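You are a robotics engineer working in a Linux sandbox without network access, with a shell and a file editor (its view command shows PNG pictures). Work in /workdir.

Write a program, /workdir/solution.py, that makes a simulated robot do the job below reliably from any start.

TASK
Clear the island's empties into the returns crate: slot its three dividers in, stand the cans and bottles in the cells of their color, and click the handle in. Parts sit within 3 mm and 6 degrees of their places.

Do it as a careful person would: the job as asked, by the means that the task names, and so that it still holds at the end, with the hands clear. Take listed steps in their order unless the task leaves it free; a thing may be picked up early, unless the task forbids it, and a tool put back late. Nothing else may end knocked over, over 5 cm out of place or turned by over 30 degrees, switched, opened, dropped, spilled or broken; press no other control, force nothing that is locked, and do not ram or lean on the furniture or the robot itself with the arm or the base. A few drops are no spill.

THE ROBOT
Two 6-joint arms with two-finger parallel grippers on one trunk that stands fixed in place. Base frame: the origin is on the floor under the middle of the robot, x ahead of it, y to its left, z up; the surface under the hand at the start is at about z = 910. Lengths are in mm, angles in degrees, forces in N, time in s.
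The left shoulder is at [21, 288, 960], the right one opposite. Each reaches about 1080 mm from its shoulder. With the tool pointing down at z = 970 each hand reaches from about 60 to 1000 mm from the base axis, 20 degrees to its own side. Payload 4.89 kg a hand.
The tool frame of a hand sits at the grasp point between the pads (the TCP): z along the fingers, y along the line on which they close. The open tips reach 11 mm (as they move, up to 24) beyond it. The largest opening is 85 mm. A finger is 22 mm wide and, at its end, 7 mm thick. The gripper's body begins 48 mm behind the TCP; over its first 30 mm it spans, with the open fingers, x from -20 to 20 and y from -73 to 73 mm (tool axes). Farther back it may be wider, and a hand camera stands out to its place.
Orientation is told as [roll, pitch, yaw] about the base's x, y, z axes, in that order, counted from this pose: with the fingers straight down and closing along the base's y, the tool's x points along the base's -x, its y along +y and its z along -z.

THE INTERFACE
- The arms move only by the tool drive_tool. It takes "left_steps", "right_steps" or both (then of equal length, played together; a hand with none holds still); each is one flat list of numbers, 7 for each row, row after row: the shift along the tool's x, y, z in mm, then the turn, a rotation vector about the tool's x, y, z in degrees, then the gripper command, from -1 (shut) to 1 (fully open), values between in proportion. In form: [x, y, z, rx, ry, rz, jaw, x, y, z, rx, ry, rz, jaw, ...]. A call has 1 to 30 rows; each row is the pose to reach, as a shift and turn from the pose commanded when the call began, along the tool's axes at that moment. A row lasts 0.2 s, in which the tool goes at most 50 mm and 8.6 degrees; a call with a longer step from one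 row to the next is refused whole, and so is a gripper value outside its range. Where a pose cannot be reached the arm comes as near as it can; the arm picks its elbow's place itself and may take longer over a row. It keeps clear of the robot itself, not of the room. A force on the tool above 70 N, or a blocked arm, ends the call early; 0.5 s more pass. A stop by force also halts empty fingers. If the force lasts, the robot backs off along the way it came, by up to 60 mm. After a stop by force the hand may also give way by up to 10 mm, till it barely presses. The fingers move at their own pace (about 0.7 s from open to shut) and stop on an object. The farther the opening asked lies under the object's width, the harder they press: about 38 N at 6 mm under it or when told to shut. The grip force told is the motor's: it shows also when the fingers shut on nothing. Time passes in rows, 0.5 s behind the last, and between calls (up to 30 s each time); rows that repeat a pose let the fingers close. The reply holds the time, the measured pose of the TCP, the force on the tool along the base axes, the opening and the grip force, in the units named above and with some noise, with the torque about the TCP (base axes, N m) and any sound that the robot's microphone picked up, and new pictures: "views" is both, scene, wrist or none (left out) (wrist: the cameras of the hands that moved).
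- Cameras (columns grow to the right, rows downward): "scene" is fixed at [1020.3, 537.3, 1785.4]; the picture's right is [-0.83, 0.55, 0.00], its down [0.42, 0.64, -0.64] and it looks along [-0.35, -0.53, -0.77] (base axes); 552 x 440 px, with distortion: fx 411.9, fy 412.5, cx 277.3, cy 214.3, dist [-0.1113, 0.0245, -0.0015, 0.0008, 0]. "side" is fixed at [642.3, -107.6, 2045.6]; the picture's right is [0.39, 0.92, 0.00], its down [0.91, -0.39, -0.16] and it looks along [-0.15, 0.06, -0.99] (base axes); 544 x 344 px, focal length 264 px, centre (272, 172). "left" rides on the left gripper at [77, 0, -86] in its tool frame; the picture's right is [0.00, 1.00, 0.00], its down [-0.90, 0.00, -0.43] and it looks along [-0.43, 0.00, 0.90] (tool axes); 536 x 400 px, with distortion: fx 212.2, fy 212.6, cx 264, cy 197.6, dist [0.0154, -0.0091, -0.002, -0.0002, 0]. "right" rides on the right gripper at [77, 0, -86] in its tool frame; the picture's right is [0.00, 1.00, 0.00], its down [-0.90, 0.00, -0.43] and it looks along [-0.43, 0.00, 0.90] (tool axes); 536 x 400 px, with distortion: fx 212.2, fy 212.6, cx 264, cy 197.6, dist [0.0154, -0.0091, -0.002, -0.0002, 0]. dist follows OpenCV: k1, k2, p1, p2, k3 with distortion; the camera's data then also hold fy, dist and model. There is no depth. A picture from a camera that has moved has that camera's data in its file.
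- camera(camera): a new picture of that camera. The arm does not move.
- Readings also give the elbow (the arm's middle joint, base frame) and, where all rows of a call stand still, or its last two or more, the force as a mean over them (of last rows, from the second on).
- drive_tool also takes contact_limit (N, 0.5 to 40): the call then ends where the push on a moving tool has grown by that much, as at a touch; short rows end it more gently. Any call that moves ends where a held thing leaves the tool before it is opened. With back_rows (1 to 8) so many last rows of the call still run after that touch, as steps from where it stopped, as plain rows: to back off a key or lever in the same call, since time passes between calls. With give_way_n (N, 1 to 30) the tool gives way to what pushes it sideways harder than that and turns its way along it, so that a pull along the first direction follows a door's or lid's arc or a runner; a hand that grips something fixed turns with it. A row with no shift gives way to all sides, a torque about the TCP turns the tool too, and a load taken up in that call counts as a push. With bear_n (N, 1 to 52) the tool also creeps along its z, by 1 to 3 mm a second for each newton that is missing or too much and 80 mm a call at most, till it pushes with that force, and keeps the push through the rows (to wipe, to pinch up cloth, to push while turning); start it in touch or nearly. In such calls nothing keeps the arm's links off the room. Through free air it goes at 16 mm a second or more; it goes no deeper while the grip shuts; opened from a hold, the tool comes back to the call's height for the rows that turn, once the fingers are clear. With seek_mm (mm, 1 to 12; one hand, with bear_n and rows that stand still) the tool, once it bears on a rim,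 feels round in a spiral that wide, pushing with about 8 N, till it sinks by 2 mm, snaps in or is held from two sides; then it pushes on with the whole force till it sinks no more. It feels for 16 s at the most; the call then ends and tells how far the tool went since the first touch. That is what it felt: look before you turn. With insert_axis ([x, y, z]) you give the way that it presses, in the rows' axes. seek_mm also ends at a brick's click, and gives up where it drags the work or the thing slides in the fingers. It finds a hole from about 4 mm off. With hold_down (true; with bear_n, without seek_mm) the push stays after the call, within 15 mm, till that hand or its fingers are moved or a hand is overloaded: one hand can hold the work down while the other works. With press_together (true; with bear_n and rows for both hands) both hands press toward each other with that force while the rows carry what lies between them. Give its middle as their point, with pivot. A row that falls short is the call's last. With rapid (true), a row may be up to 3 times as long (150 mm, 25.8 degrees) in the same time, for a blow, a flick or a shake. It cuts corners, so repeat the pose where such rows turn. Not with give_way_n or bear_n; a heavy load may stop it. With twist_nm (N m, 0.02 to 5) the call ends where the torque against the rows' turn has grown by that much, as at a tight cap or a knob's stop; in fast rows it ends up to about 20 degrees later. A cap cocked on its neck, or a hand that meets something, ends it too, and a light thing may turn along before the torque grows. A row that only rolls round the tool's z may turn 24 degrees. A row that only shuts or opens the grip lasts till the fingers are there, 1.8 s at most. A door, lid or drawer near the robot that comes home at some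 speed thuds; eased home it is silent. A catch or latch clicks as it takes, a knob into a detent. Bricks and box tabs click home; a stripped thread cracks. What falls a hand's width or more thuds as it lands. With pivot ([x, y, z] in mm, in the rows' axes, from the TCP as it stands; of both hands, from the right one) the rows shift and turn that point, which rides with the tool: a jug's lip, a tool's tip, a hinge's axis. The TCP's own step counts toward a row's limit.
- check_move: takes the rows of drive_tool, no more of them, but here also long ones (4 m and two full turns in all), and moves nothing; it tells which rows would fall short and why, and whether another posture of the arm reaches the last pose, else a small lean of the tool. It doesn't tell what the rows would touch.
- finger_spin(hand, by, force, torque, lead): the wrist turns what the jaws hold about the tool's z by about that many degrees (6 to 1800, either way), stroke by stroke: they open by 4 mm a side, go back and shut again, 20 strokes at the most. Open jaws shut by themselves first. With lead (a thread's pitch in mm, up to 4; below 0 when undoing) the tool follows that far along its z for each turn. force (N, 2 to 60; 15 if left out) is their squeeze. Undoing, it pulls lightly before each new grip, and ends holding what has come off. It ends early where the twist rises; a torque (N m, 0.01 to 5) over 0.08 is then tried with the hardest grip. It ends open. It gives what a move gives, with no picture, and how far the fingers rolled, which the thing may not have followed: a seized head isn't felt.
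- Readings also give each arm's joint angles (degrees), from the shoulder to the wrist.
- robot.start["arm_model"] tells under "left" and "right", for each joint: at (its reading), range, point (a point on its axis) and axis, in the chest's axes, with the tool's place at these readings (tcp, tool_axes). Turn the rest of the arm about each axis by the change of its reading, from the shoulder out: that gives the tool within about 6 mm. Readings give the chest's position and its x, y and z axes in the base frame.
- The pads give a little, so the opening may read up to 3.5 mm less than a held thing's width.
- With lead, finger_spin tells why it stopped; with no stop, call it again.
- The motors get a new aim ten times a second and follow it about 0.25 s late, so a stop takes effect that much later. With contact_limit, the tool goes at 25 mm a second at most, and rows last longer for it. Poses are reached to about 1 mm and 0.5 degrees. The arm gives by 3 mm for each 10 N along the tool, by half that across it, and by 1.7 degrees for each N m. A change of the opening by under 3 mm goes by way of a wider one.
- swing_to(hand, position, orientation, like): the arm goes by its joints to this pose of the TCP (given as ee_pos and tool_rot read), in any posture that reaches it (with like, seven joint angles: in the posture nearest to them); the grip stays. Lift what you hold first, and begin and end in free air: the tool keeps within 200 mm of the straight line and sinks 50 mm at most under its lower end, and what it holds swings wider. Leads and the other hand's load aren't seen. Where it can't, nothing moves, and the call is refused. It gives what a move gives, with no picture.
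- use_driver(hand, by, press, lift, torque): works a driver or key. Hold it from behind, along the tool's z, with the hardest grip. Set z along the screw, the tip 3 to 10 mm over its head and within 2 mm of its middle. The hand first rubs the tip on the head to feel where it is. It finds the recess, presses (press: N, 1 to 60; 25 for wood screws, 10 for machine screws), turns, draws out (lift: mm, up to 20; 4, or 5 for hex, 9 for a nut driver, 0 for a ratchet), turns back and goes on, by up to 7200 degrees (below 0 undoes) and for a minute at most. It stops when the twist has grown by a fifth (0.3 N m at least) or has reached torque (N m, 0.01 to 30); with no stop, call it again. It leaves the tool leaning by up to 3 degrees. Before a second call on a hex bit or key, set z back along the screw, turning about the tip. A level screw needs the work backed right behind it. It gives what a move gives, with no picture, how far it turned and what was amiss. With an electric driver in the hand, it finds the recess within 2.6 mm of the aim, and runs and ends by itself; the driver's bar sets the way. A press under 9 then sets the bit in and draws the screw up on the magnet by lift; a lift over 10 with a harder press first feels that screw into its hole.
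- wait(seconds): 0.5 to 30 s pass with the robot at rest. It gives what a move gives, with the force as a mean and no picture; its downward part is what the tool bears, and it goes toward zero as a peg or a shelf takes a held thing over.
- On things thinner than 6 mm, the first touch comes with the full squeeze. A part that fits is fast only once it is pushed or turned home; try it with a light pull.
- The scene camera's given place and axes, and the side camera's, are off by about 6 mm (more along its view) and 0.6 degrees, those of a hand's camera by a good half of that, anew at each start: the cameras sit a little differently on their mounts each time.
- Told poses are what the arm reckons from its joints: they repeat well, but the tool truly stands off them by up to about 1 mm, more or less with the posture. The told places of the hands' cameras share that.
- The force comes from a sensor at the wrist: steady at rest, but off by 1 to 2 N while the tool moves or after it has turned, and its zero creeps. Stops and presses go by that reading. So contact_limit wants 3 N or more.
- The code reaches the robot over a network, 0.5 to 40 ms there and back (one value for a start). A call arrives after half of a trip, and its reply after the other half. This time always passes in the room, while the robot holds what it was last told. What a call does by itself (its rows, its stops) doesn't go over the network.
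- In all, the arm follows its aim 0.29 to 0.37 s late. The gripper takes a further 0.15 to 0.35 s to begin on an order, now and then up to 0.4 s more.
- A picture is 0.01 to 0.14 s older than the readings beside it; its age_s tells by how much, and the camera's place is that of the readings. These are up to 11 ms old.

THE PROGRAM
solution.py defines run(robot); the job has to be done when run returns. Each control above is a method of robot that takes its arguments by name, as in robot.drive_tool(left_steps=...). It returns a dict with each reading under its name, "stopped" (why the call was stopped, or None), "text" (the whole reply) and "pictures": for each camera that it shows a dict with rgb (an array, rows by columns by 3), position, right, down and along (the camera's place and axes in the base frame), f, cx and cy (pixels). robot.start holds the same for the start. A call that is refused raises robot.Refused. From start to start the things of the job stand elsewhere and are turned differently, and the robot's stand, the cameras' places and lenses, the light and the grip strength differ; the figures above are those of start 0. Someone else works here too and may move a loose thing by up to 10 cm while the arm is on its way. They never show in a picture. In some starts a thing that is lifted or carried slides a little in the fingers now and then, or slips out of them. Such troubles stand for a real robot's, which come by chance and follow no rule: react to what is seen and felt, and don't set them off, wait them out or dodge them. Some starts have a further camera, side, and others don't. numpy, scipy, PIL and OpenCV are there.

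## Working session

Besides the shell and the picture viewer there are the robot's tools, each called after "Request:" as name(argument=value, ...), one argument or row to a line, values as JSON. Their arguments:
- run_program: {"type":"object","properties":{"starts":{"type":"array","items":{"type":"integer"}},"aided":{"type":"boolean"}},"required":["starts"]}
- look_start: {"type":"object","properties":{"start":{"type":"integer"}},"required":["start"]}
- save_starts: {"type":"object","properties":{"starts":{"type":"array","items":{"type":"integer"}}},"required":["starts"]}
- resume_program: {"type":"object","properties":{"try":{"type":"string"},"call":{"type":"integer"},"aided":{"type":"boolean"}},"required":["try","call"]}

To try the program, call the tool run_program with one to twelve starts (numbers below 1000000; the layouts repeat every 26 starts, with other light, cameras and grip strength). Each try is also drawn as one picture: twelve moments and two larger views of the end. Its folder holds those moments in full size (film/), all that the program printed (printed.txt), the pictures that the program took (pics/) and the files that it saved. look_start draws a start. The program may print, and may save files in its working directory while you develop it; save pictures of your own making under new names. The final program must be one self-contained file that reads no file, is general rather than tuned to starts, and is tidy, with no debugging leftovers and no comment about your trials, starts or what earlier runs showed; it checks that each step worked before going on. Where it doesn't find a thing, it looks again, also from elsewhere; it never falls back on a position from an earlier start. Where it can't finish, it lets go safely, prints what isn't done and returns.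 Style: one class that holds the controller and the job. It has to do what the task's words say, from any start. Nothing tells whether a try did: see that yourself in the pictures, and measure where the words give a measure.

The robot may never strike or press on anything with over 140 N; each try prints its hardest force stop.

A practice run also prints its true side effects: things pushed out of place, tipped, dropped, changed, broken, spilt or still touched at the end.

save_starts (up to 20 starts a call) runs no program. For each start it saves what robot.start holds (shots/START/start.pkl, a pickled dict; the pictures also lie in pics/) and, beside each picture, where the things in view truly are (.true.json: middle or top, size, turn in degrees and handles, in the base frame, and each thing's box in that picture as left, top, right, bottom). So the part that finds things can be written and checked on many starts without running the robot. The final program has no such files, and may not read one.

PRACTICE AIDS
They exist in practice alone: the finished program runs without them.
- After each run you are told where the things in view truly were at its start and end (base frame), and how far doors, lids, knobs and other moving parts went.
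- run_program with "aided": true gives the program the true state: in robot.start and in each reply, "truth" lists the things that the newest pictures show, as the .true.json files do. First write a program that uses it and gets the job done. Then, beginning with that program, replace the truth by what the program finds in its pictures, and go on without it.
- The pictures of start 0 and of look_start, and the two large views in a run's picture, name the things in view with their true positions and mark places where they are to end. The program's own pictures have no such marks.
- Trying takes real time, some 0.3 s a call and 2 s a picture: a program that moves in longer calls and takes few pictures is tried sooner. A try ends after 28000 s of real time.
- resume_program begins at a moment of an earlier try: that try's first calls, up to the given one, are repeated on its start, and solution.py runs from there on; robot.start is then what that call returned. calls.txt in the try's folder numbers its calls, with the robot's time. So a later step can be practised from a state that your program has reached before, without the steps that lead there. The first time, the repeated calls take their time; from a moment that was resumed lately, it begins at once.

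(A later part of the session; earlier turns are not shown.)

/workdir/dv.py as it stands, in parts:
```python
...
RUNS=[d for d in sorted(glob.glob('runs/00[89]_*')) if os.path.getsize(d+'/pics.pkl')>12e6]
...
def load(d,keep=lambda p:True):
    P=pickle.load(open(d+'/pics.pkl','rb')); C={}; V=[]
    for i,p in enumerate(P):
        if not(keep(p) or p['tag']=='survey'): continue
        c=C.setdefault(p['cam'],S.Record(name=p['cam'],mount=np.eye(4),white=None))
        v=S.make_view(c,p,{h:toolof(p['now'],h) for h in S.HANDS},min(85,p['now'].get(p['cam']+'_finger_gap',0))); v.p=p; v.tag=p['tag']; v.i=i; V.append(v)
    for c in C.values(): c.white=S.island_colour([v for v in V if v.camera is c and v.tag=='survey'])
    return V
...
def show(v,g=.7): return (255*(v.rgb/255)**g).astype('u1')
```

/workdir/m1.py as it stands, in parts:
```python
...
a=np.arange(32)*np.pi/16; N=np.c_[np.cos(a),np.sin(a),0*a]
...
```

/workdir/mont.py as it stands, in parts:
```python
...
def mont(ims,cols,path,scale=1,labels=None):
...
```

```bash
cd /workdir && cat src/b_plan.py
```

```text
# ------------------------------------------------------------------------- grips and seats

APPROACH, HALF_BACK, LIFT = pose((0, 0, -50)), pose((0, 0, -25)), 34.0
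EYE = np.array([77.0, 0.0, -86.0])       # the hand's camera in the tool frame
SIGHT = unit(np.array([-0.11, 0.0, 1.0]))  # the middle of its view past the fingers
SET_DOWN = [[pose((0, 0, 35)), np.eye(4)]]


def grip_at(point, back, tilt, width, opening, cost=0.0, cant=0):
    """A way to hold a thing: the tool tilts about the jaws' line, `back` behind a point on it.

    A grip that also cants sideways reaches farther, but only serves to move the thing nearer.
    """
    return Record(pose=pose(point, (0, -tilt, 0)) @ pose((0, 0, back)) @ DOWN, width=width,
                  opening=opening, cant=cant, cost=cost + (tilt / 20) ** 2 + max(tilt, 0) / 15)


def grips(kind):
    """The ways to hold a thing of this kind, the best first."""
    if kind in DIVIDERS:
        places = (0, -20, 20, -62, 62) if kind == "long" else (-30, 30, -42, 42)
        found = [grip_at((x, 0, 17.5), 8, tilt, 5, 24, abs(x) / 8)
                 for x in places for tilt in range(-40, 31, 10)]
    elif kind == "handle":
        found = [grip_at((x, 0, abs(tilt) / 5.5 - 2.5), 20, tilt, 12, 34, abs(x) / 5)
                 for x in (0, -40, 40) for tilt in range(-50, 41, 10)]
        found += [grip_at((x, 0, abs(tilt) / 5.5 - 2.5), 20 + abs(cant) / 2.6, tilt, 14, 32,
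                          8 + abs(x) / 30 + abs(cant) / 3, cant) for x in (0, -105, 105)
                  for tilt in range(-40, 41, 20) for cant in (-24, -14, -4, 4, 14, 24)]
    elif kind == "crate":
        found = [grip_at((x, y, 38), 10, tilt, 8, 44, abs(x) / 20)
                 for x in (0, -79, 79) for y in (-80.5, 80.5) for tilt in range(-60, 61, 15)]
    elif kind == "bottle":
        found = [grip_at((0, 0, 98), 8, tilt, 30, 60) for tilt in range(-75, 76, 15)]
    else:
        found = [grip_at((0, 0, 37), 0, tilt, 65, OPEN) for tilt in range(-75, 76, 15)]
    return sorted(found, key=lambda grip: grip.cost)


def turns_of(kind):
    """The turns about its own z that leave a thing's shape as it is."""
    return np.array([yawed(a) for a in range(0, 360, 15 if kind in ROUND else 180)])


def seats(kind):
    """Where things of this kind belong, in the crate's frame."""
    if kind in ROUND:
        return [pose((COLUMN[kind], s * PITCH / 2, FLOOR + FOOT[kind])) for s in (-1, 1)]
    if kind == "short":
        return [yawed(90, (s * PITCH / 2, 0, FLOOR + FOOT[kind])) for s in (-1, 1)]
    return [pose((0, 0, FLOOR + FOOT[kind] if kind == "long" else POST - 11))]


def entries(kind):
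    """Ways into the seat, each as poses of the thing relative to it."""
    if kind == "long":  # it only just fits between the posts, so it turns in low down
        return [[yawed(a, (0, 0, 60)), pose((0, 0, 60)), np.eye(4)] for a in (-24, 24)]
    height = {"short": 76, "handle": 36}.get(kind, 80)
    return [[pose((0, 0, height)), np.eye(4)]]


def retries(kind):
    """Small offsets from the goal, to try in turn if the thing catches on an edge."""
    if kind in ROUND:
        return [(0, 0, 0)] * 2 + [(x, y, 0) for x in (-4, 4) for y in (-4, 4)]
    return [(x, 0, 0) for x in (0, 1.2, -1.2, 2.6, -2.6)]


def load_spheres(kind, in_hand):
    """Spheres all over a held thing, in the tool frame, with room for it to slide down."""
    points = apply(in_hand, SKIN[kind] - 7 * UP * (SKIN[kind][:, 2:] < 0))
    return np.c_[points, np.full(len(points), 7.0)]


def way_costs(hand, ways, gap, things):
    """A cost for each way, a row of tool poses: the tighter the higher, infinite if it can't be."""
    ways = np.array(ways)
    slack = arm_posture(hand, ways.reshape(-1, 4, 4))[0].reshape(len(ways), -1)
    able = (slack.min(1) >= 0) & (ways[:, :, 2, 2].max(1) < -0.2)
    costs = np.full(len(ways), np.inf)
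    if able.any():
        room = margins(hand, ways[able].reshape(-1, 4, 4), gap, things)
        costs[able] = tightness(room.reshape(able.sum(), ways.shape[1], -1).min(1))
    return costs


def cheapest(options):
    return sorted((o for o in options if o and np.isfinite(o.cost)), key=lambda o: o.cost)


def pick_options(hand, thing, grip, things):
    """Ways to take the thing with this grip, the cheapest first."""
    turns = turns_of(thing.kind) @ pose(turn=(grip.cant, 0, 0))
    ways = [[tool @ APPROACH, tool @ HALF_BACK, tool, shifted(tool, LIFT * UP)]
            for tool in thing.pose @ turns @ grip.pose]
    costs = way_costs(hand, ways, grip.opening, without(things, thing))
    return cheapest(Record(cost=c, turn=t, tools=w) for c, t, w in zip(costs, turns, ways))


def place_options(hand, kind, grip, goal, ways, things):
    """Ways to bring a thing to the goal with this grip, the cheapest first."""
    options, turns = [], turns_of(kind)
    for way in ways:
        tools = goal.pose @ np.array(chain(way, 27.0)) @ turns[:, None] @ grip.pose
        tools = np.concatenate([tools, tools[:, -1:] @ [HALF_BACK, APPROACH]], 1)
        costs = way_costs(hand, tools, grip.width + 12, things)
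        options += [Record(cost=c, goal=goal, way=way @ t, tools=w)
                    for c, t, w in zip(costs, turns, tools)]
    return cheapest(options)


def plan_carry(thing, goal, things):
    """The best way for one hand to carry the thing to the goal, or None."""
    plans, others = [], without(things, thing)
    ways = SET_DOWN if goal.seat is None else entries(thing.kind)
    for grip, hand in product(grips(thing.kind), HANDS):
        if len(plans) > 1 and grip.cost > min(plan.cost for plan in plans):
            break
        if grip.cant and goal.seat is not None:
            continue
        picks = pick_options(hand, thing, grip, things)
        places = picks and place_options(hand, thing.kind, grip, goal, ways, others)
        plans += [Record(cost=grip.cost + pick.cost + place.cost, hand=hand, thing=thing, grip=grip,
                         pick=pick, place=place) for pick in picks[:1] for place in places[:1]]
    for plan in cheapest(plans)[:4]:
        hand, grip, load = plan.hand, plan.grip, load_spheres(thing.kind, inverse(plan.grip.pose))
        if (find_route(hand, plan.pick.tools[0], PARK[hand], grip.opening, things) and
                find_route(hand, plan.pick.tools[-1], plan.place.tools[0], grip.width, others, load)):
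            return plan
    return None


def free_spots(thing, things):
    """Goals on the open island for the thing, the handiest first."""
    island = next(t for t in things if t.kind == "island")
    headings = [0] if thing.kind in ROUND else range(0, 180, 30)
    frames = np.array([yawed(a, (x, y, TABLE + FOOT[thing.kind])) for a in headings
                       for x in range(330, 931, 30) for y in range(-600, 601, 30)])
    outline = np.array([apply(frame, SKIN[thing.kind][::5]) for frame in frames])
    inland = solid_distance(island.solids[0], apply(inverse(island.pose), outline - 450 * UP))
    room = clearances(outline, 0.0, without(things, thing, island), 90.0).min(1)
    reach = np.min([norm(frames[:, :3, 3] - SHOULDER[hand]) for hand in HANDS], 0)
    cost = np.maximum(reach - 720, 0) / 3 + norm(frames[:, :3, 3] - thing.pose[:3, 3]) / 15 - room
    spots = []
    for k in np.argsort(cost):
        if room[k] > 25 and inland[k].max() < -50 and len(spots) < 14 and all(
                sum(apart(frames[k], spot.pose)) > 85 for spot in spots + [thing]):
            spots.append(Record(pose=frames[k], seat=None))
    return spots


def plan_detour(moved, thing, goal, things):
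    """The best way to set `moved` down so that the thing can then go to the goal, or None."""
    home, plans = moved.pose, []
    for spot in free_spots(moved, things):
        plan = plan_carry(moved, spot, things)
        moved.pose = spot.pose
        onward = plan and plan_carry(thing, goal, things)
        moved.pose = home
        if onward:
            plan.cost = max(plan.cost, onward.cost) + 10
            plans.append(plan)
        if len(plans) == 2:
            break
    return min(plans, key=lambda p: p.cost, default=None)


def packing_cost(frame, things):
    """The cost of serving the most awkward seat, with the crate standing so."""
    things = [t for t in things if t.kind in ("island", "clutter")] + [make_thing("crate", frame)]
    worst = 0.0
    for kind in (*ROUND, *DIVIDERS, "handle"):
        for seat in seats(kind):
            best, goal = np.inf, Record(pose=frame @ seat)
            for grip, hand in product(grips(kind), HANDS):
                if max(worst, grip.cost) < best and not grip.cant:
                    options = place_options(hand, kind, grip, goal, entries(kind), things)
                    best = min([best] + [grip.cost + option.cost for option in options])
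            worst = max(worst, best)
    return worst


def in_lane(lane, things):
    """The things that are in the way of a crate that goes through these poses."""
    swept = np.array([apply(frame, SKIN["crate"][::3]) for frame in lane])
    return [t for t in things if t.kind not in ("crate", "island")
            and clearances(swept, 0.0, [t]).min() < 28]


def plan_lane(crate, things):
    """Poses along which to draw the crate over the island to where all seats are in reach."""
    lanes = []
    for x, y, angle in product(range(-360, 1, 30), range(-160, 161, 40), range(-40, 41, 20)):
        frames = line(crate.pose, shifted(crate.pose, (x, y, 0)) @ yawed(angle), 40, 10)
        blocking = in_lane(frames, things)
        if all(t.kind in LOOSE for t in blocking):
            reach = np.mean([norm(frames[-1][:3, 3] - SHOULDER[hand]) for hand in HANDS])
            lanes.append(Record(frames=frames, cost=5 * len(blocking) + abs(reach - 780) / 5))
    lanes = cheapest(lanes)[:20]
    for lane in lanes:
        lane.cost += packing_cost(lane.frames[-1], things)
    return next((lane.frames for lane in cheapest(lanes)), None)


def plan_drag(crate, lane, things):
    """The best way to hold the crate by a wall and draw it along the lane, or None."""
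    plans, others = [], without(things, crate)
    before, after = (others + [make_thing("crate", frame)] for frame in (crate.pose, lane[-1]))
    for grip, hand in product(grips("crate"), HANDS):
        for pick in pick_options(hand, crate, grip, before):
            way = [frame @ pick.turn @ grip.pose for frame in lane]
            cost = way_costs(hand, [way], grip.opening, others)[0] + grip.cost + pick.cost
            cost += way_costs(hand, [[way[-1], way[-1] @ APPROACH]], grip.opening, after)[0]
            plans.append(Record(cost=cost, hand=hand, thing=crate, grip=grip, pick=pick, way=way))
    return next(iter(cheapest(plans)), None)


def view_options(hand, thing, things, distance, lean):
    """Tool poses from which the hand's camera sees the thing, about so far off and so aslant."""
    slants = [(0, 0)] + list(product((15, 30, 45, 60), range(0, 360, 30)))
    choices = list(product(slants, range(0, 360, 30), (0, 60, 140, 260)))
    centre, others = thing.pose[:3, 3], without(things, thing)
    poses = np.array([yawed(side, centre) @ pose(turn=(0, slant, 0)) @ yawed(yaw) @ DOWN
                      @ pose(-EYE - (distance + more) * SIGHT) for (slant, side), yaw, more in choices])
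    costs = np.array([abs(slant - lean) / 6 + more / 20 for (slant, _), _, more in choices])
    able = arm_posture(hand, poses)[0].min(1) > 15
    poses, costs = poses[able], costs[able]
    if not able.any():
        return []
    costs += tightness(margins(hand, poses, OPEN, things) - 15) / 2
    points, options = apply(thing.pose, SKIN[thing.kind][::3]), []
    for k in np.argsort(costs)[:200]:
        covered = hidden(apply(poses[k], EYE), points + UP, others).mean()
        options.append(Record(cost=costs[k] + 14 * covered, hand=hand, tool=poses[k]))
    return cheapest(options)
```

```bash
cd /workdir && cat src/e_job.py
```

```text
# ---------------------------------------------------------------------------------- the job

STAGES = (("long",), ("short",), ("green", "red", "bottle"), ("handle",))
NAMES = {"long": "long divider", "short": "short divider", "green": "green can", "red": "red can",
         "bottle": "bottle", "handle": "handle", "crate": "crate"}
SURVEY = (((470, 340, 1370), 10), ((600, 170, 1320), 22))  # left tool's place and forward lean
MOST_TRIES = 16                          # looks and carries for one thing
UNSEEN = make_thing("clutter", pose((900, 0, TABLE)), [box((0, 0, 0), (560, 900, POST + 8))])


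class CratePacker:
    """Controls the robot and does the job. A step that goes wrong raises RuntimeError."""

    def __init__(self, robot):
        self.robot, self.readings = robot, robot.start
        self.aim = {hand: self.tool(hand) for hand in HANDS}
        self.opening = dict.fromkeys(HANDS, OPEN)
        self.mounts = {camera: np.eye(4) for camera in robot.start["pictures"]}
        self.things, self.crate, self.hold = [UNSEEN], None, None

    # ---- moving

    def tool(self, hand):
        frame = pose(self.readings[hand + "_ee_pos"])
        angles = self.readings[hand + "_tool_rot"]
        frame[:3, :3] = Rotation.from_euler("xyz", angles, degrees=True).as_matrix()
        return frame @ DOWN

    def gap(self, hand):
        return float(np.clip(self.readings[hand + "_finger_gap"], 0, OPEN))

    def drive(self, hand, poses, **options):
        """Drives the tool through the poses; tells why it stopped early, if it did."""
        while poses:
            poses = line(self.aim[hand], poses[0], 45, 8) + poses[1:]
            part, poses, rows = poses[:30], poses[30:], []
            for step in inverse(self.aim[hand]) @ np.array(part):
                rows += [*step[:3, 3], *turn_of(step), 2 * self.opening[hand] / OPEN - 1]
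            steps = {hand + "_steps": [float(number) for number in rows]}
            self.readings = self.robot.drive_tool(**steps, **options)
            self.aim[hand] = self.tool(hand) if self.readings["stopped"] else part[-1]
            if self.hold and self.hold.hand == hand:
                self.hold.thing.pose = self.tool(hand) @ self.hold.pose
            if self.readings["stopped"]:
                return self.readings["stopped"]
        return None

    def settle(self, hand, goal):
        """Brings the tool, which is at rest in free air, exactly to a pose close by."""
        self.aim[hand] = self.tool(hand)
        self.drive(hand, line(self.aim[hand], goal, 8, 3) + [goal] * 2)

    def feel_to(self, hand, goal, limit=7.0):
        """Goes straight toward the goal until a touch; tells how far from the goal it ended."""
        self.drive(hand, line(self.aim[hand], goal, 4, 2) + [goal], contact_limit=limit)
        return sum(apart(self.tool(hand), goal))

    def route(self, hand, goal):
        things, load = self.things, None
        if self.hold and self.hold.hand == hand:
            things = without(things, self.hold.thing)
            load = load_spheres(self.hold.thing.kind, self.hold.pose)
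        other_arm = robot_spheres(OTHER[hand], self.tool(OTHER[hand]))
        return find_route(hand, self.tool(hand), goal, self.gap(hand), things, load, other_arm)

    def move(self, hand, goal, route=None):
        """Takes the tool to the goal, clear of everything."""
        route = route or self.route(hand, goal)
        if not route:
            raise RuntimeError(f"the {hand} hand has no free way")
        stopped = self.drive(hand, route + [goal] * 2)
        if stopped or sum(apart(self.tool(hand), goal)) > 8:
            self.aim[hand] = self.tool(hand)
            raise RuntimeError(f"the {hand} hand didn't arrive: {stopped or 'it fell short'}")

    def go_to_first(self, choices):
        """Of choices (hand, tool pose, option), takes the first with a free way; gives its option."""
        for hand, goal, option in choices:
            self.park(OTHER[hand])
            route = self.route(hand, goal)
            if route:
                self.move(hand, goal, route)
                return option
        raise RuntimeError("no hand has a free way")

    def park(self, hand):
        if sum(apart(self.tool(hand), PARK[hand])) > 10:
            self.move(hand, PARK[hand])

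    def set_jaws(self, hand, opening):
        if opening != self.opening[hand]:
            self.opening[hand] = opening
            self.drive(hand, [self.aim[hand]])

    # ---- looking

    def snap(self, camera):
        if camera in HANDS:
            self.drive(camera, [self.aim[camera]], views="wrist")
            reply = self.readings
        else:
            reply = self.robot.camera(camera=camera)
        return self.view_of(camera, reply)

    def look_at(self, thing, hands, distance, lean, taken=()):
        """A close picture of the thing, from another side than the views already taken."""
        options = [o for hand in hands for o in view_options(hand, thing, self.things, distance, lean)]
        for option in options:
            way, turn = apart(self.tool(option.hand), option.tool)
            option.cost += way / 300 + turn / 90
            option.cost += sum(max(0, 100 - apart(view.tool, option.tool)[1]) / 6 for view in taken)
            if thing.kind in DIVIDERS:
                sight = unit(apply(inverse(thing.pose) @ option.tool, EYE))
                option.cost += 12 * abs(sight[0]) + 12 * max(0, 0.4 - abs(sight[1]))
        hand = self.go_to_first((o.hand, o.tool, o) for o in cheapest(options)[:5]).hand
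        self.set_jaws(hand, OPEN)
        return self.snap(hand)

    def overview(self):
        """Pictures of the whole island, from both hands and the fixed cameras."""
        views = []
        for hand in HANDS:
            self.park(hand)
            self.set_jaws(hand, OPEN)
            views.append(self.snap(hand))
        views += [self.snap(camera) for camera in self.mounts if camera not in HANDS]
        for hand in HANDS:
            for (x, y, z), lean in SURVEY:
                self.move(hand, pose((x, y * SIDE[hand], z), (0, -lean, 0)) @ DOWN)
                views.append(self.snap(hand))
            self.park(hand)
        return views

    # ---- handling

    def close_on(self, hand, kind, width):
        """Shuts the jaws on a thing; tells whether they hold it."""
        if kind in ("red", "green"):  # an empty can dents, so the jaws close in gently
            for opening in (width + 3, width - 0.2, width - 3.3):
                self.set_jaws(hand, opening)
            return self.readings[hand + "_finger_force"] > 2.5
        self.set_jaws(hand, 0.0)
        return abs(self.gap(hand) - width) < 2.5

    def release(self, hand, width):
        """Opens the jaws a little and draws the hand back."""
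        self.hold = None
        self.set_jaws(hand, min(width + 12, OPEN))
        self.drive(hand, line(self.aim[hand], self.aim[hand] @ APPROACH, 10))

    def take(self, plan):
        """Grips the plan's thing where it stands."""
        hand, thing, grip = plan.hand, plan.thing, plan.grip

        def target():
            return thing.pose @ plan.pick.turn @ grip.pose

        self.park(OTHER[hand])
        self.set_jaws(hand, grip.opening)
        self.move(hand, target() @ APPROACH)
        if not self.measure(thing, self.snap(hand)):
            raise RuntimeError(f"the {NAMES[thing.kind]} isn't where it was")
        self.settle(hand, target() @ APPROACH)
        if self.feel_to(hand, target()) > 3 or not self.close_on(hand, thing.kind, grip.width):
            self.set_jaws(hand, grip.opening)
            self.drive(hand, line(self.aim[hand], target() @ APPROACH, 10))
            raise RuntimeError(f"the fingers missed the {NAMES[thing.kind]}")
        self.hold = Record(hand=hand, thing=thing, grip=grip, origin=thing.pose,
                           pose=inverse(grip.pose), view=self.snap(hand))
        thing.views = []

    def line_up(self, goal):
        """Brings the held thing over its goal, by sight; gives the thing's poses on the way in."""
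        hand, thing = self.hold.hand, self.hold.thing
        ways = SET_DOWN if goal.seat is None else entries(thing.kind)
        for _ in range(4):
            grip = Record(pose=inverse(self.hold.pose), width=self.hold.grip.width)
            options = place_options(hand, thing.kind, grip, goal, ways, without(self.things, thing))
            for option in options:
                option.cost += min(sum(apart(self.tool(hand), option.tools[0])) / 4, 8)
            place = self.go_to_first((hand, o.tools[0], o) for o in cheapest(options)[:4])
            view = self.snap(hand)
            self.check_hold(view)
            if goal.seat is not None:
                self.check_crate(view)
                goal.pose = self.crate.pose @ seats(thing.kind)[goal.seat]
            way = goal.pose @ place.way
            if sum(apart(self.tool(hand), way[0] @ inverse(self.hold.pose))) < 8:
                return way
        raise RuntimeError(f"the {NAMES[thing.kind]} doesn't come into line")

    def put(self, goal):
        """Brings the held thing to its goal, feels it in and lets go."""
        hand, kind = self.hold.hand, self.hold.thing.kind
        for offset in retries(kind):
            tools = list(self.line_up(goal) @ pose(offset) @ inverse(self.hold.pose))
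            self.settle(hand, tools[0])
            passed = list(takewhile(lambda tool: self.feel_to(hand, tool) < 12, tools[1:]))
            if len(passed) == len(tools) - 1:
                if kind == "handle" and goal.seat is not None:
                    self.click_in(hand, tools[-1])
                self.release(hand, self.hold.grip.width)
                return
            self.drive(hand, chain([self.aim[hand]] + passed[::-1] + tools[:1], 8))
        raise RuntimeError(f"the {NAMES[kind]} doesn't go in")

    def click_in(self, hand, tool):
        """Presses the handle into its forks."""
        self.drive(hand, line(self.aim[hand], shifted(tool, -6 * UP), 1.0), contact_limit=18)
        self.drive(hand, [tool] * 2)

    def carry(self, plan):
        self.take(plan)
        hand = plan.hand
        self.drive(hand, line(self.aim[hand], shifted(self.aim[hand], LIFT * UP), 8))
        self.put(plan.place.goal)
        self.check_placed(plan.thing, hand, plan.place.goal)

    def attempt(self, plan):
        """Carries the plan's thing, or first has a close look at it; recovers from trouble."""
        plan.thing.tries += 1
        try:
            if plan.thing.views:
                self.carry(plan)
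            else:
                self.inspect(plan.thing, [plan.hand])
        except RuntimeError as trouble:
            print(f"Trying again: {trouble}.")
            self.recover(plan.thing, plan.hand)

    # ---- the steps in their order

    def waiting(self, kinds):
        """The things of these kinds that aren't seated and haven't been given up."""
        return [t for kind in kinds for t in self.things
                if t.kind == kind and t.seat is None and t.tries < MOST_TRIES]

    def open_goals(self, kind):
        filled = [t.seat for t in self.things if t.kind == kind]
        return [Record(pose=self.crate.pose @ seat, seat=number)
                for number, seat in enumerate(seats(kind)) if number not in filled]

    def bring_crate_near(self):
        """Draws the crate over the island if it stands too far off to be packed."""
        lane = packing_cost(self.crate.pose, self.things) > 32 and plan_lane(self.crate, self.things)
        if not lane:
            return
        reserved = self.things + [make_thing("crate", frame) for frame in lane]
        while blocking := in_lane(lane, self.waiting(LOOSE)):
            plans = cheapest(plan_carry(thing, spot, self.things)
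                             for thing in blocking for spot in free_spots(thing, reserved)[:4])
            if not plans:
                raise RuntimeError("there is no room to draw the crate nearer")
            self.attempt(plans[0])
        plan = plan_drag(self.crate, lane, self.things)
        if not plan or in_lane(lane, self.things):
            raise RuntimeError("the crate is out of reach")
        self.take(plan)
        self.hold.pose = inverse(plan.pick.turn @ plan.grip.pose)
        self.drive(plan.hand, chain([self.aim[plan.hand]] + plan.way, 8))
        self.release(plan.hand, plan.grip.width + 12)
        self.measure(self.crate, self.snap(plan.hand))

    def next_plan(self, waiting):
        """The next carry: straight to a seat, else by way of a free spot, else clearing the way.

        Of two seats the more awkward one is served first, while there is room for a slanted hand.
        """
        stuck = []
        for kind in dict.fromkeys(t.kind for t in waiting):
            alike = [t for t in waiting if t.kind == kind]
            choices = [(cheapest(plan_carry(thing, goal, self.things) for thing in alike), goal)
                       for goal in self.open_goals(kind)]
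            plans, goal = max(choices, key=lambda c: c[0][0].cost if c[0] else np.inf)
            if kind in LOOSE and not (plans and plans[0].cost < 36):
                plans = cheapest(plans + [plan_detour(t, t, goal, self.things) for t in alike])
            if plans:
                return plans[0]
            stuck += [(thing, goal) for thing in alike]
        for (thing, goal), other in product(stuck, self.waiting(LOOSE)):
            if other is not thing and plan_carry(thing, goal, without(self.things, other)):
                plan = plan_detour(other, thing, goal, self.things)
                if plan:
                    return plan
        raise RuntimeError(f"there is no way to seat the {NAMES[waiting[0].kind]}")

    def complete(self, kinds):
        """Seats all things of these kinds."""
        while waiting := self.waiting(kinds):
            self.attempt(self.next_plan(waiting))

    def work(self):
        self.discover(self.overview())
        self.bring_crate_near()
        for hand in HANDS:
            self.calibrate(hand)
        for kinds in STAGES:
            self.complete(kinds)
            self.check_stage(kinds)
```

```bash
cd /workdir && cat src/c_view.py exp4.py dv.py lay.py mont.py ev.sh
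```

```text
# --------------------------------------------------------------------------------- pictures


def eye_of(view):
    """The camera's pose, with what has been learnt about its mount."""
    return view.told @ view.camera.mount


def project(view, points):
    """The pixels of points; those behind the camera come out far off the picture."""
    eye = eye_of(view)
    local = (points - eye[:3, 3]) @ eye[:3, :3]
    depth = np.maximum(local[..., 2], 1e-3)
    x, y = np.clip(local[..., 0] / depth, -9, 9), np.clip(local[..., 1] / depth, -9, 9)
    k1, k2, p1, p2, k3 = view.distortion
    square = np.minimum(x * x + y * y, 3.0)
    scale = 1 + square * (k1 + square * (k2 + square * k3)) + 2 * (p1 * y + p2 * x)
    return np.stack([x * scale + p2 * square, y * scale + p1 * square], -1) * view.focal + view.centre


def sample(image, pixels, interpolation=cv2.INTER_LINEAR):
    """The image's values at these pixels, zero outside it."""
    flat = pixels.reshape(-1, 2).astype(np.float32)
    padded = np.resize(flat, (len(flat) // 512 + 1, 512, 2))
    values = cv2.remap(image, padded, None, interpolation).reshape(-1, *image.shape[2:])
    return values[:len(flat)].reshape(pixels.shape[:-1] + image.shape[2:])


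def robot_mask(view, tools, gap):
    """1 where the picture shows the room, 0 where it may show the robot."""
    mask, eye = np.ones(view.rgb.shape[:2], np.float32), eye_of(view)
    spheres = [robot_spheres(hand, tools[hand]) * (1, 1, 1, 0.9)
               for hand in HANDS if hand != view.camera.name]
    if view.camera.name in HANDS:
        fingers, body = hand_spheres(gap)
        links = [(12, side * (12 + (gap / 2 - 3) * k), -80 + (tip_of(gap) + 33) * k, 8)
                 for side in (-1, 1) for k in np.linspace(0, 1, 8)]
        own = np.concatenate([fingers, links, body[:4] * (1, 1, 1, 0.8)])
        spheres.append(np.c_[apply(view.tool, own[:, :3]), own[:, 3] + 3.5])
    angles = np.radians(np.arange(0, 360, 22.5))[:, None]
    for *centre, radius in np.concatenate(spheres):
        sight = unit(centre - eye[:3, 3])
        across = unit(np.cross(sight, eye[:3, 0]))
        ring = centre + radius * (np.cos(angles) * across + np.sin(angles) * np.cross(sight, across))
        if sight @ eye[:3, 2] > 0.3:
            cv2.fillPoly(mask, [project(view, ring).round().astype(np.int32)], 0)
    return mask


def make_view(camera, picture, tools, gap):
    told = pose(picture["position"])
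    axes = np.transpose([picture["right"], picture["down"], picture["along"]])
    told[:3, :3] = Rotation.from_matrix(axes).as_matrix()
    view = Record(camera=camera, told=told, tool=tools.get(camera.name),
                  rgb=np.asarray(picture["rgb"], np.float32), centre=(picture["cx"], picture["cy"]),
                  focal=(picture["f"], picture.get("fy", picture["f"])),
                  distortion=picture.get("dist", np.zeros(5)))
    view.free = robot_mask(view, tools, gap)
    return view


def island_colour(views):
    """The colour in which one camera shows the island's top: the commonest light one there."""
    points = np.array(list(product(range(340, 1080, 10), range(-330, 500, 10), [TABLE])))
    colours = np.concatenate([sample(v.rgb, project(v, points))[sample(v.free, project(v, points)) == 1]
                              for v in views])
    low, high = np.percentile(colours.sum(1), (50, 85))
    return np.median(colours[(colours.sum(1) >= low) & (colours.sum(1) <= high)], 0)


def tones(view):
    """Lightness, redness and blueness of each pixel, as logarithms against the island's top."""
    smooth = cv2.GaussianBlur(view.rgb, (0, 0), 0.8)
    red, green, blue = np.log((smooth + 6) / (view.camera.white + 6)).transpose(2, 0, 1)
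    return (red + green + blue) / 3, red - green, blue - green

import pickle,time
np.set_printoptions(suppress=True,precision=1,linewidth=200)
KIND={'returns crate':'crate','long divider':'long','short divider':'short','handle bar':'handle','empty water bottle':'bottle','soda can':'can','slotted block':'block'}
class X(CratePacker):
    pics=[]; tag='survey'; cur=None; seen=[]
    def drive(s,h,poses,**k):
        st=super().drive(h,poses,**k); r=s.readings
        if st or r.get('heard') or 'leant' in r['text'] or 'out of reach' in r['text']:
            print(f"   t{r['t']} {h[0]} {s.tag} EVENT",st,r.get('heard'),'LEANT'*('leant' in r['text']),'REACH'*('out of reach' in r['text']),'err',s.tool(h)[:3,3]-poses[-1][:3,3],'at',s.tool(h)[:3,3],'F',r[h+'_ft_force'],'gap',r[h+'_finger_gap'],r[h+'_finger_force'])
        return st
    def view_of(s,c,r):
        p=dict(r['pictures'][c]); p.update(cam=c,truth=r['truth'],tag=s.tag,now={k:v for k,v in s.readings.items() if k not in('pictures','truth','text')},
            cur=s.cur and [i for i,t in enumerate(s.things) if t is s.cur][0],hold=s.hold and s.hold.pose,world=[(t.kind,t.pose,t.seat) for t in s.things])
        s.pics.append(p); return Record(camera=c,tool=s.tool(c) if c in HANDS else None,truth=r['truth'])
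    def discover(s,views):
        T=max((v.truth for v in views),key=len); T=T+[t for v in views for t in v.truth if t['name'] not in[x['name'] for x in T]][:1]
        s.things=W=[]; n=0
        for t in T:
            k=KIND.get(t['name']); c=np.array(t['centre'])
            if k=='can': k='red' if n<2 else 'green'; n+=1
            if k in('crate','block'): c[2]=910
            if k and k!='block': W.append(make_thing(k,yawed(t['yaw'],c)))
            if k=='long': W.append(make_thing('block',W[-1].pose@pose((0,-46,-39))))
            if t['name']=='apple': W+=[make_thing('island',pose(c-(291,595,34))),make_thing('clutter',pose(c),[drum(39,-34,34)]),make_thing('clutter',pose(c+(180,805,40)),[box((0,0,0),(400,300,80))])]
            if t['name']=='chip bag': W.append(make_thing('clutter',yawed(-14,c),[box((0,0,0),(85,110,40))]))
        s.crate=W[0]; print([t.kind for t in W]); s.tag='drag'; s.cur=s.crate
    def true(s,th,v,say):
        C=[t for t in v.truth if KIND.get(t['name'])==('can' if th.kind in('red','green') else th.kind)]
        C=[t for t in C if th.kind=='crate' or not any(norm(o.pose[:3,3]-t['centre'])<9 for o in without(s.things,th))]
        if not C: print('  ',say,'not seen'); return None
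        t=min(C,key=lambda t:norm(t['centre']-th.pose[:3,3])); c=np.array(t['centre'])
        if th.kind=='crate': c[2]=910
        new=yawed(t['yaw'] if th.kind not in ROUND else yaw_of(th.pose),c)
        if th.kind!='crate' and abs(wrap(yaw_of(new)-yaw_of(th.pose)))>90: new=new@yawed(180)
        d=inverse(th.pose)@new; s.tilt=t['tilt']; bad=norm(d[:3,3])>2.6 or t['tilt']>2
        if bad or th.kind!='crate': print('  ',say,th.kind,'off',d[:3,3],'%.1f'%yaw_of(d),'tilt',t['tilt'],'!!!!'*bool(bad),t if t['tilt']>10 else '')
        return new
    def measure(s,th,v):
        new=s.true(th,v,s.tag)
        if new is None: return False
        ok=apart(new,th.pose)[0]<10; th.pose=new; th.views.append(v); return ok
    def inspect(s,t,hands): s.tag='inspect'; s.cur=t; s.measure(t,s.look_at(t,hands,250,25))
    def calibrate(s,h):
        V=[]; s.tag='cal'
        for k in range(3): V.append(s.look_at(s.crate,[h],330,0,V))
        s.set_jaws(h,0.0); s.tag='fingers'; s.snap(h); s.set_jaws(h,OPEN)
    def take(s,p):
        print(p.thing.kind,p.hand,'tilt',round(np.degrees(np.arcsin(p.grip.pose[0,2]))),'x %.0f'%p.grip.pose[0,3],'cost %.0f'%p.cost,'t',s.readings['t'],'cpu %.0f'%time.process_time()); s.tag='near'; s.cur=p.thing; super().take(p); s.tag='hover'
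    def close_on(s,h,k,w):
        ok=super().close_on(h,k,w); s.tag='shut'; print('   grip',s.gap(h),s.readings[h+'_finger_force'],ok); return ok
    def check_hold(s,v):
        h=s.hold.hand; new=s.true(s.hold.thing,v,'hover gap %s %s'%(s.gap(h),s.readings[h+'_finger_force']))
        if new is None or apart(new,s.hold.thing.pose)[0]>25: raise RuntimeError('lost')
        d=inverse(s.tool(h))@new
        if norm(d[:3,3]-s.hold.pose[:3,3])>2: s.hold.pose=s.hold.pose.copy(); s.hold.pose[:3,3]=d[:3,3]
    def check_crate(s,v):
        new=s.true(s.crate,v,'crate')
        if new is not None: s.crate.pose=new
    def click_in(s,h,tool):
        print('   before click',s.tool(h)[2,3]-tool[2,3],s.readings[h+'_ft_force']); super().click_in(h,tool)
        for dz in(0,1,2): s.drive(h,[shifted(tool,dz*UP)]*3); print('   pull',dz,'%.1f'%(s.tool(h)[2,3]-tool[2,3]),s.readings[h+'_ft_force'])
        s.drive(h,[tool]*2)
    def check_placed(s,t,h,g):
        s.tag='done'; t.pose=g.pose if g.seat is None else s.crate.pose@seats(t.kind)[g.seat]; v=s.snap(h); s.measure(t,v); s.check_crate(v); t.seat=g.seat
    def check_stage(s,k):
        if k!=('long',):
            s.tag='stage'; s.cur=s.crate; s.look_at(s.crate,HANDS,400,15)
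            if k==('handle',):
                for h in HANDS: s.park(h)
            for c in s.mounts:
                if c not in HANDS: s.snap(c)
    def recover(s,t,h):
        s.tag='lost'; t.views=[]; s.readings=s.robot.wait(seconds=2); print('   wait',s.readings.get('heard'),s.gap(h),s.readings[h+'_finger_force'])
        V=[s.snap(c) for c in s.mounts if c!=OTHER[h]]
        new=s.true(t,max(V,key=lambda v:len(v.truth)),'recover')
        if s.hold and new is not None and apart(new,t.pose)[0]<20: raise RuntimeError('still held')
        s.hold=None
        if new is not None: t.pose=new
        if new is None or s.tilt>20:
            t.seat=s.open_goals(t.kind)[0].seat
            if new is not None: s.tag='lying'; s.look_at(t,HANDS,280,0); s.overview()
def run(robot):
    x=X(robot)
    try:
        for c in robot.start['pictures']: x.view_of(c,robot.start)
        x.work()
    except Exception as e:
        import traceback; print('EXC',traceback.format_exc())
    finally: pickle.dump(x.pics,open('pics.pkl','wb')); print('END t',x.readings['t'],'\n'*3000)
# dev: load recorded pictures as views
import types,glob,pickle,sys,os,time
import numpy as np,cv2
from mont import mont
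np.set_printoptions(suppress=True,precision=2,linewidth=220)
S=types.ModuleType('S'); exec(compile(''.join(open(f).read() for f in sorted(glob.glob('src/[a-e]*.py'))),'all.py','exec'),S.__dict__)
open('all.py','w').write(''.join(open(f).read() for f in sorted(glob.glob('src/[a-e]*.py'))))
RUNS=[d for d in sorted(glob.glob('runs/00[89]_*')) if os.path.getsize(d+'/pics.pkl')>12e6]
KIND={'returns crate':'crate','long divider':'long','short divider':'short','handle bar':'handle','empty water bottle':'bottle','soda can':'can','slotted block':'block'}
def toolof(P,h):
    T=S.pose(P[h+'_ee_pos']); T[:3,:3]=S.Rotation.from_euler('xyz',P[h+'_tool_rot'],degrees=True).as_matrix(); return T@S.DOWN
def load(d,keep=lambda p:True):
    P=pickle.load(open(d+'/pics.pkl','rb')); C={}; V=[]
    for i,p in enumerate(P):
        if not(keep(p) or p['tag']=='survey'): continue
        c=C.setdefault(p['cam'],S.Record(name=p['cam'],mount=np.eye(4),white=None))
        v=S.make_view(c,p,{h:toolof(p['now'],h) for h in S.HANDS},min(85,p['now'].get(p['cam']+'_finger_gap',0))); v.p=p; v.tag=p['tag']; v.i=i; V.append(v)
    for c in C.values(): c.white=S.island_colour([v for v in V if v.camera is c and v.tag=='survey'])
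    return V
def truth0(V):
    "things at the start"
    T=max((v.p['truth'] for v in V[:12]),key=len); W=[]; n=0
    for t in T:
        k=KIND.get(t['name']); c=np.array(t['centre'])
        if k=='can': k='red' if n<2 else 'green'; n+=1
        if k=='crate': c[2]=910
        if k and k!='block': W.append(S.make_thing(k,S.yawed(t['yaw'],c)))
        if k=='long': W.append(S.make_thing('block',W[-1].pose@S.pose((0,-46,-39))))
        if t['name']=='apple': W.append(S.make_thing('apple',S.pose(c),[S.drum(39,-34,34)]))
        if t['name']=='chip bag': W.append(S.make_thing('bag',S.yawed(-14,c),[S.box((0,0,0),(85,110,40))]))
    return W
def show(v,g=.7): return (255*(v.rgb/255)**g).astype('u1')
import json,pickle,glob,sys
import numpy as np
def truth(s):
    T=[]
    for c in ['scene','side','left','right']:
        try: t=json.load(open(f'shots/{s}/pics/000_{c}.true.json'))['things']
        except: continue
        for x in t:
            if not any(y['name']==x['name'] and y['centre']==x['centre'] for y in T): T.append(x)
    return T
def start(s): return pickle.load(open(f'shots/{s}/start.pkl','rb'))
if __name__=='__main__':
  for s in range(40):
    d=start(s)
    print('==',s,list(d['pictures']),d['left_ee_pos'],d['right_ee_pos'],d['chest position'],d['pictures']['scene']['position'],d['pictures']['scene']['f'],d['pictures']['scene']['rgb'].shape,d['pictures']['left']['f'],d['pictures']['left']['rgb'].shape)
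    if s>27: continue
    print('   '+'; '.join(f"{x['name'].split()[-1] if 'div' not in x['name'] else x['name'][:4]} {[int(v) for v in x['centre']]} {x.get('yaw','') if x['name'].split()[-1] not in ('can','bottle','apple') else ''}{' TILT' if x.get('tilt',0) else ''}" for x in truth(s) if 'cap' not in x['name']))
import cv2,numpy as np
def mont(ims,cols,path,scale=1,labels=None):
    ims=[cv2.resize(i,None,fx=scale,fy=scale,interpolation=cv2.INTER_CUBIC if scale>1 else cv2.INTER_AREA) if scale!=1 else i.copy() for i in ims]
    h=max(i.shape[0] for i in ims);w=max(i.shape[1] for i in ims)
    rows=-(-len(ims)//cols)
    M=np.zeros((rows*h,cols*w,3),np.uint8)
    for k,i in enumerate(ims):
        i=np.ascontiguousarray(i)
        if i.ndim==2: i=cv2.cvtColor(i,cv2.COLOR_GRAY2RGB)
        if labels: cv2.putText(i,str(labels[k]),(3,14),0,.5,(255,255,0),1)
        M[k//cols*h:k//cols*h+i.shape[0],k%cols*w:k%cols*w+i.shape[1]]=i
    cv2.imwrite(path,M[...,::-1])
for d in runs/$1_start*; do echo "== $d"; grep -a 'EVENT\|!!!!\|Trying\|Error' $d/printed.txt | sed 's/stopped in row [0-9]* ([a-z]* hand): //; s/; the commanded pose[a-z ,'"'"']*\(got\|one\)//; s/the force on the tool changed by as much as was asked/touch/' | grep -v '^    raise' | cut -c1-170 | head -${2:-6}; done
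```

```bash
cd /workdir && cat m1.py | head -80; ls runs | tr '\n' ' '; df -h . | tail -1; cat > m5.py <<'E'
from dv import *
V=load(RUNS[int(sys.argv[1])],lambda p:False)
print(RUNS[int(sys.argv[1])],[(v.i,v.camera.name,v.rgb.shape) for v in V])
mont([show(v) for v in V[-8:]],3,'v/a.png',1,[v.camera.name for v in V[-8:]])
E
python m5.py 3
```

```text
from vt import *
P=pickle.load(open('runs/004_start16/pics.pkl','rb'))
I=[17,18,19,20,21,22,23,24,25,26,28,29,30]
a=np.arange(32)*np.pi/16; N=np.c_[np.cos(a),np.sin(a),0*a]
for nm in (6,11):
  x=np.r_[721,63,918,83,77,76,24,np.zeros(nm)]
  def cen(x,i,j): return x[:3]+Rz(x[3])@[i*x[4],j*x[5],0]
  for w in (12,9,6,5,4,4):
    obs=[]
    for k in I:
        c=Cam(P[k],x[7:]); F=P[k]['rgb'].astype('f4')
        for i in(-1,0,1):
            for j in(-.5,.5):
                X=cen(x,i,j)+x[6]*N; off,ok=edge(c,X,N,w,F)
                if ok.sum()>29: obs.append((k,i,j,c.px(X+off[:,None]*N)[ok]))
    def res(x):
        C={k:Cam(P[k],x[7:]) for k in I}
        return np.concatenate([np.linalg.norm(C[k].atz(uv,x[2])-cen(x,i,j),axis=1)-x[6] for k,i,j,uv in obs])
    r=least_squares(res,x,loss='cauchy',f_scale=w/12); x=r.x; print(len(obs),x,np.median(abs(r.fun)))
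  np.save(f'xl{nm}.npy',x)
003_start16 004_start16 005_start25 006_start1 007_start11 007_start12 007_start3 007_start4 007_start5 007_start7 008_start0 008_start10 008_start13 008_start14 008_start15 008_start19 008_start2 008_start22 008_start23 008_start42 008_start8 008_start9 009_start10 009_start13 009_start15 009_start2 009_start20 009_start24 009_start34 009_start35 009_start45 009_start48 009_start49 009_start68 /dev/vda        252G  3.2G   78G   4% /
runs/008_start22 [(0, 'scene', (440, 552, 3)), (1, 'right', (400, 536, 3)), (2, 'left', (400, 536, 3)), (3, 'side', (344, 544, 3)), (4, 'left', (400, 536, 3)), (5, 'right', (400, 536, 3)), (6, 'scene', (440, 552, 3)), (7, 'side', (344, 544, 3)), (8, 'left', (400, 536, 3)), (9, 'left', (400, 536, 3)), (10, 'right', (400, 536, 3)), (11, 'right', (400, 536, 3))]
```

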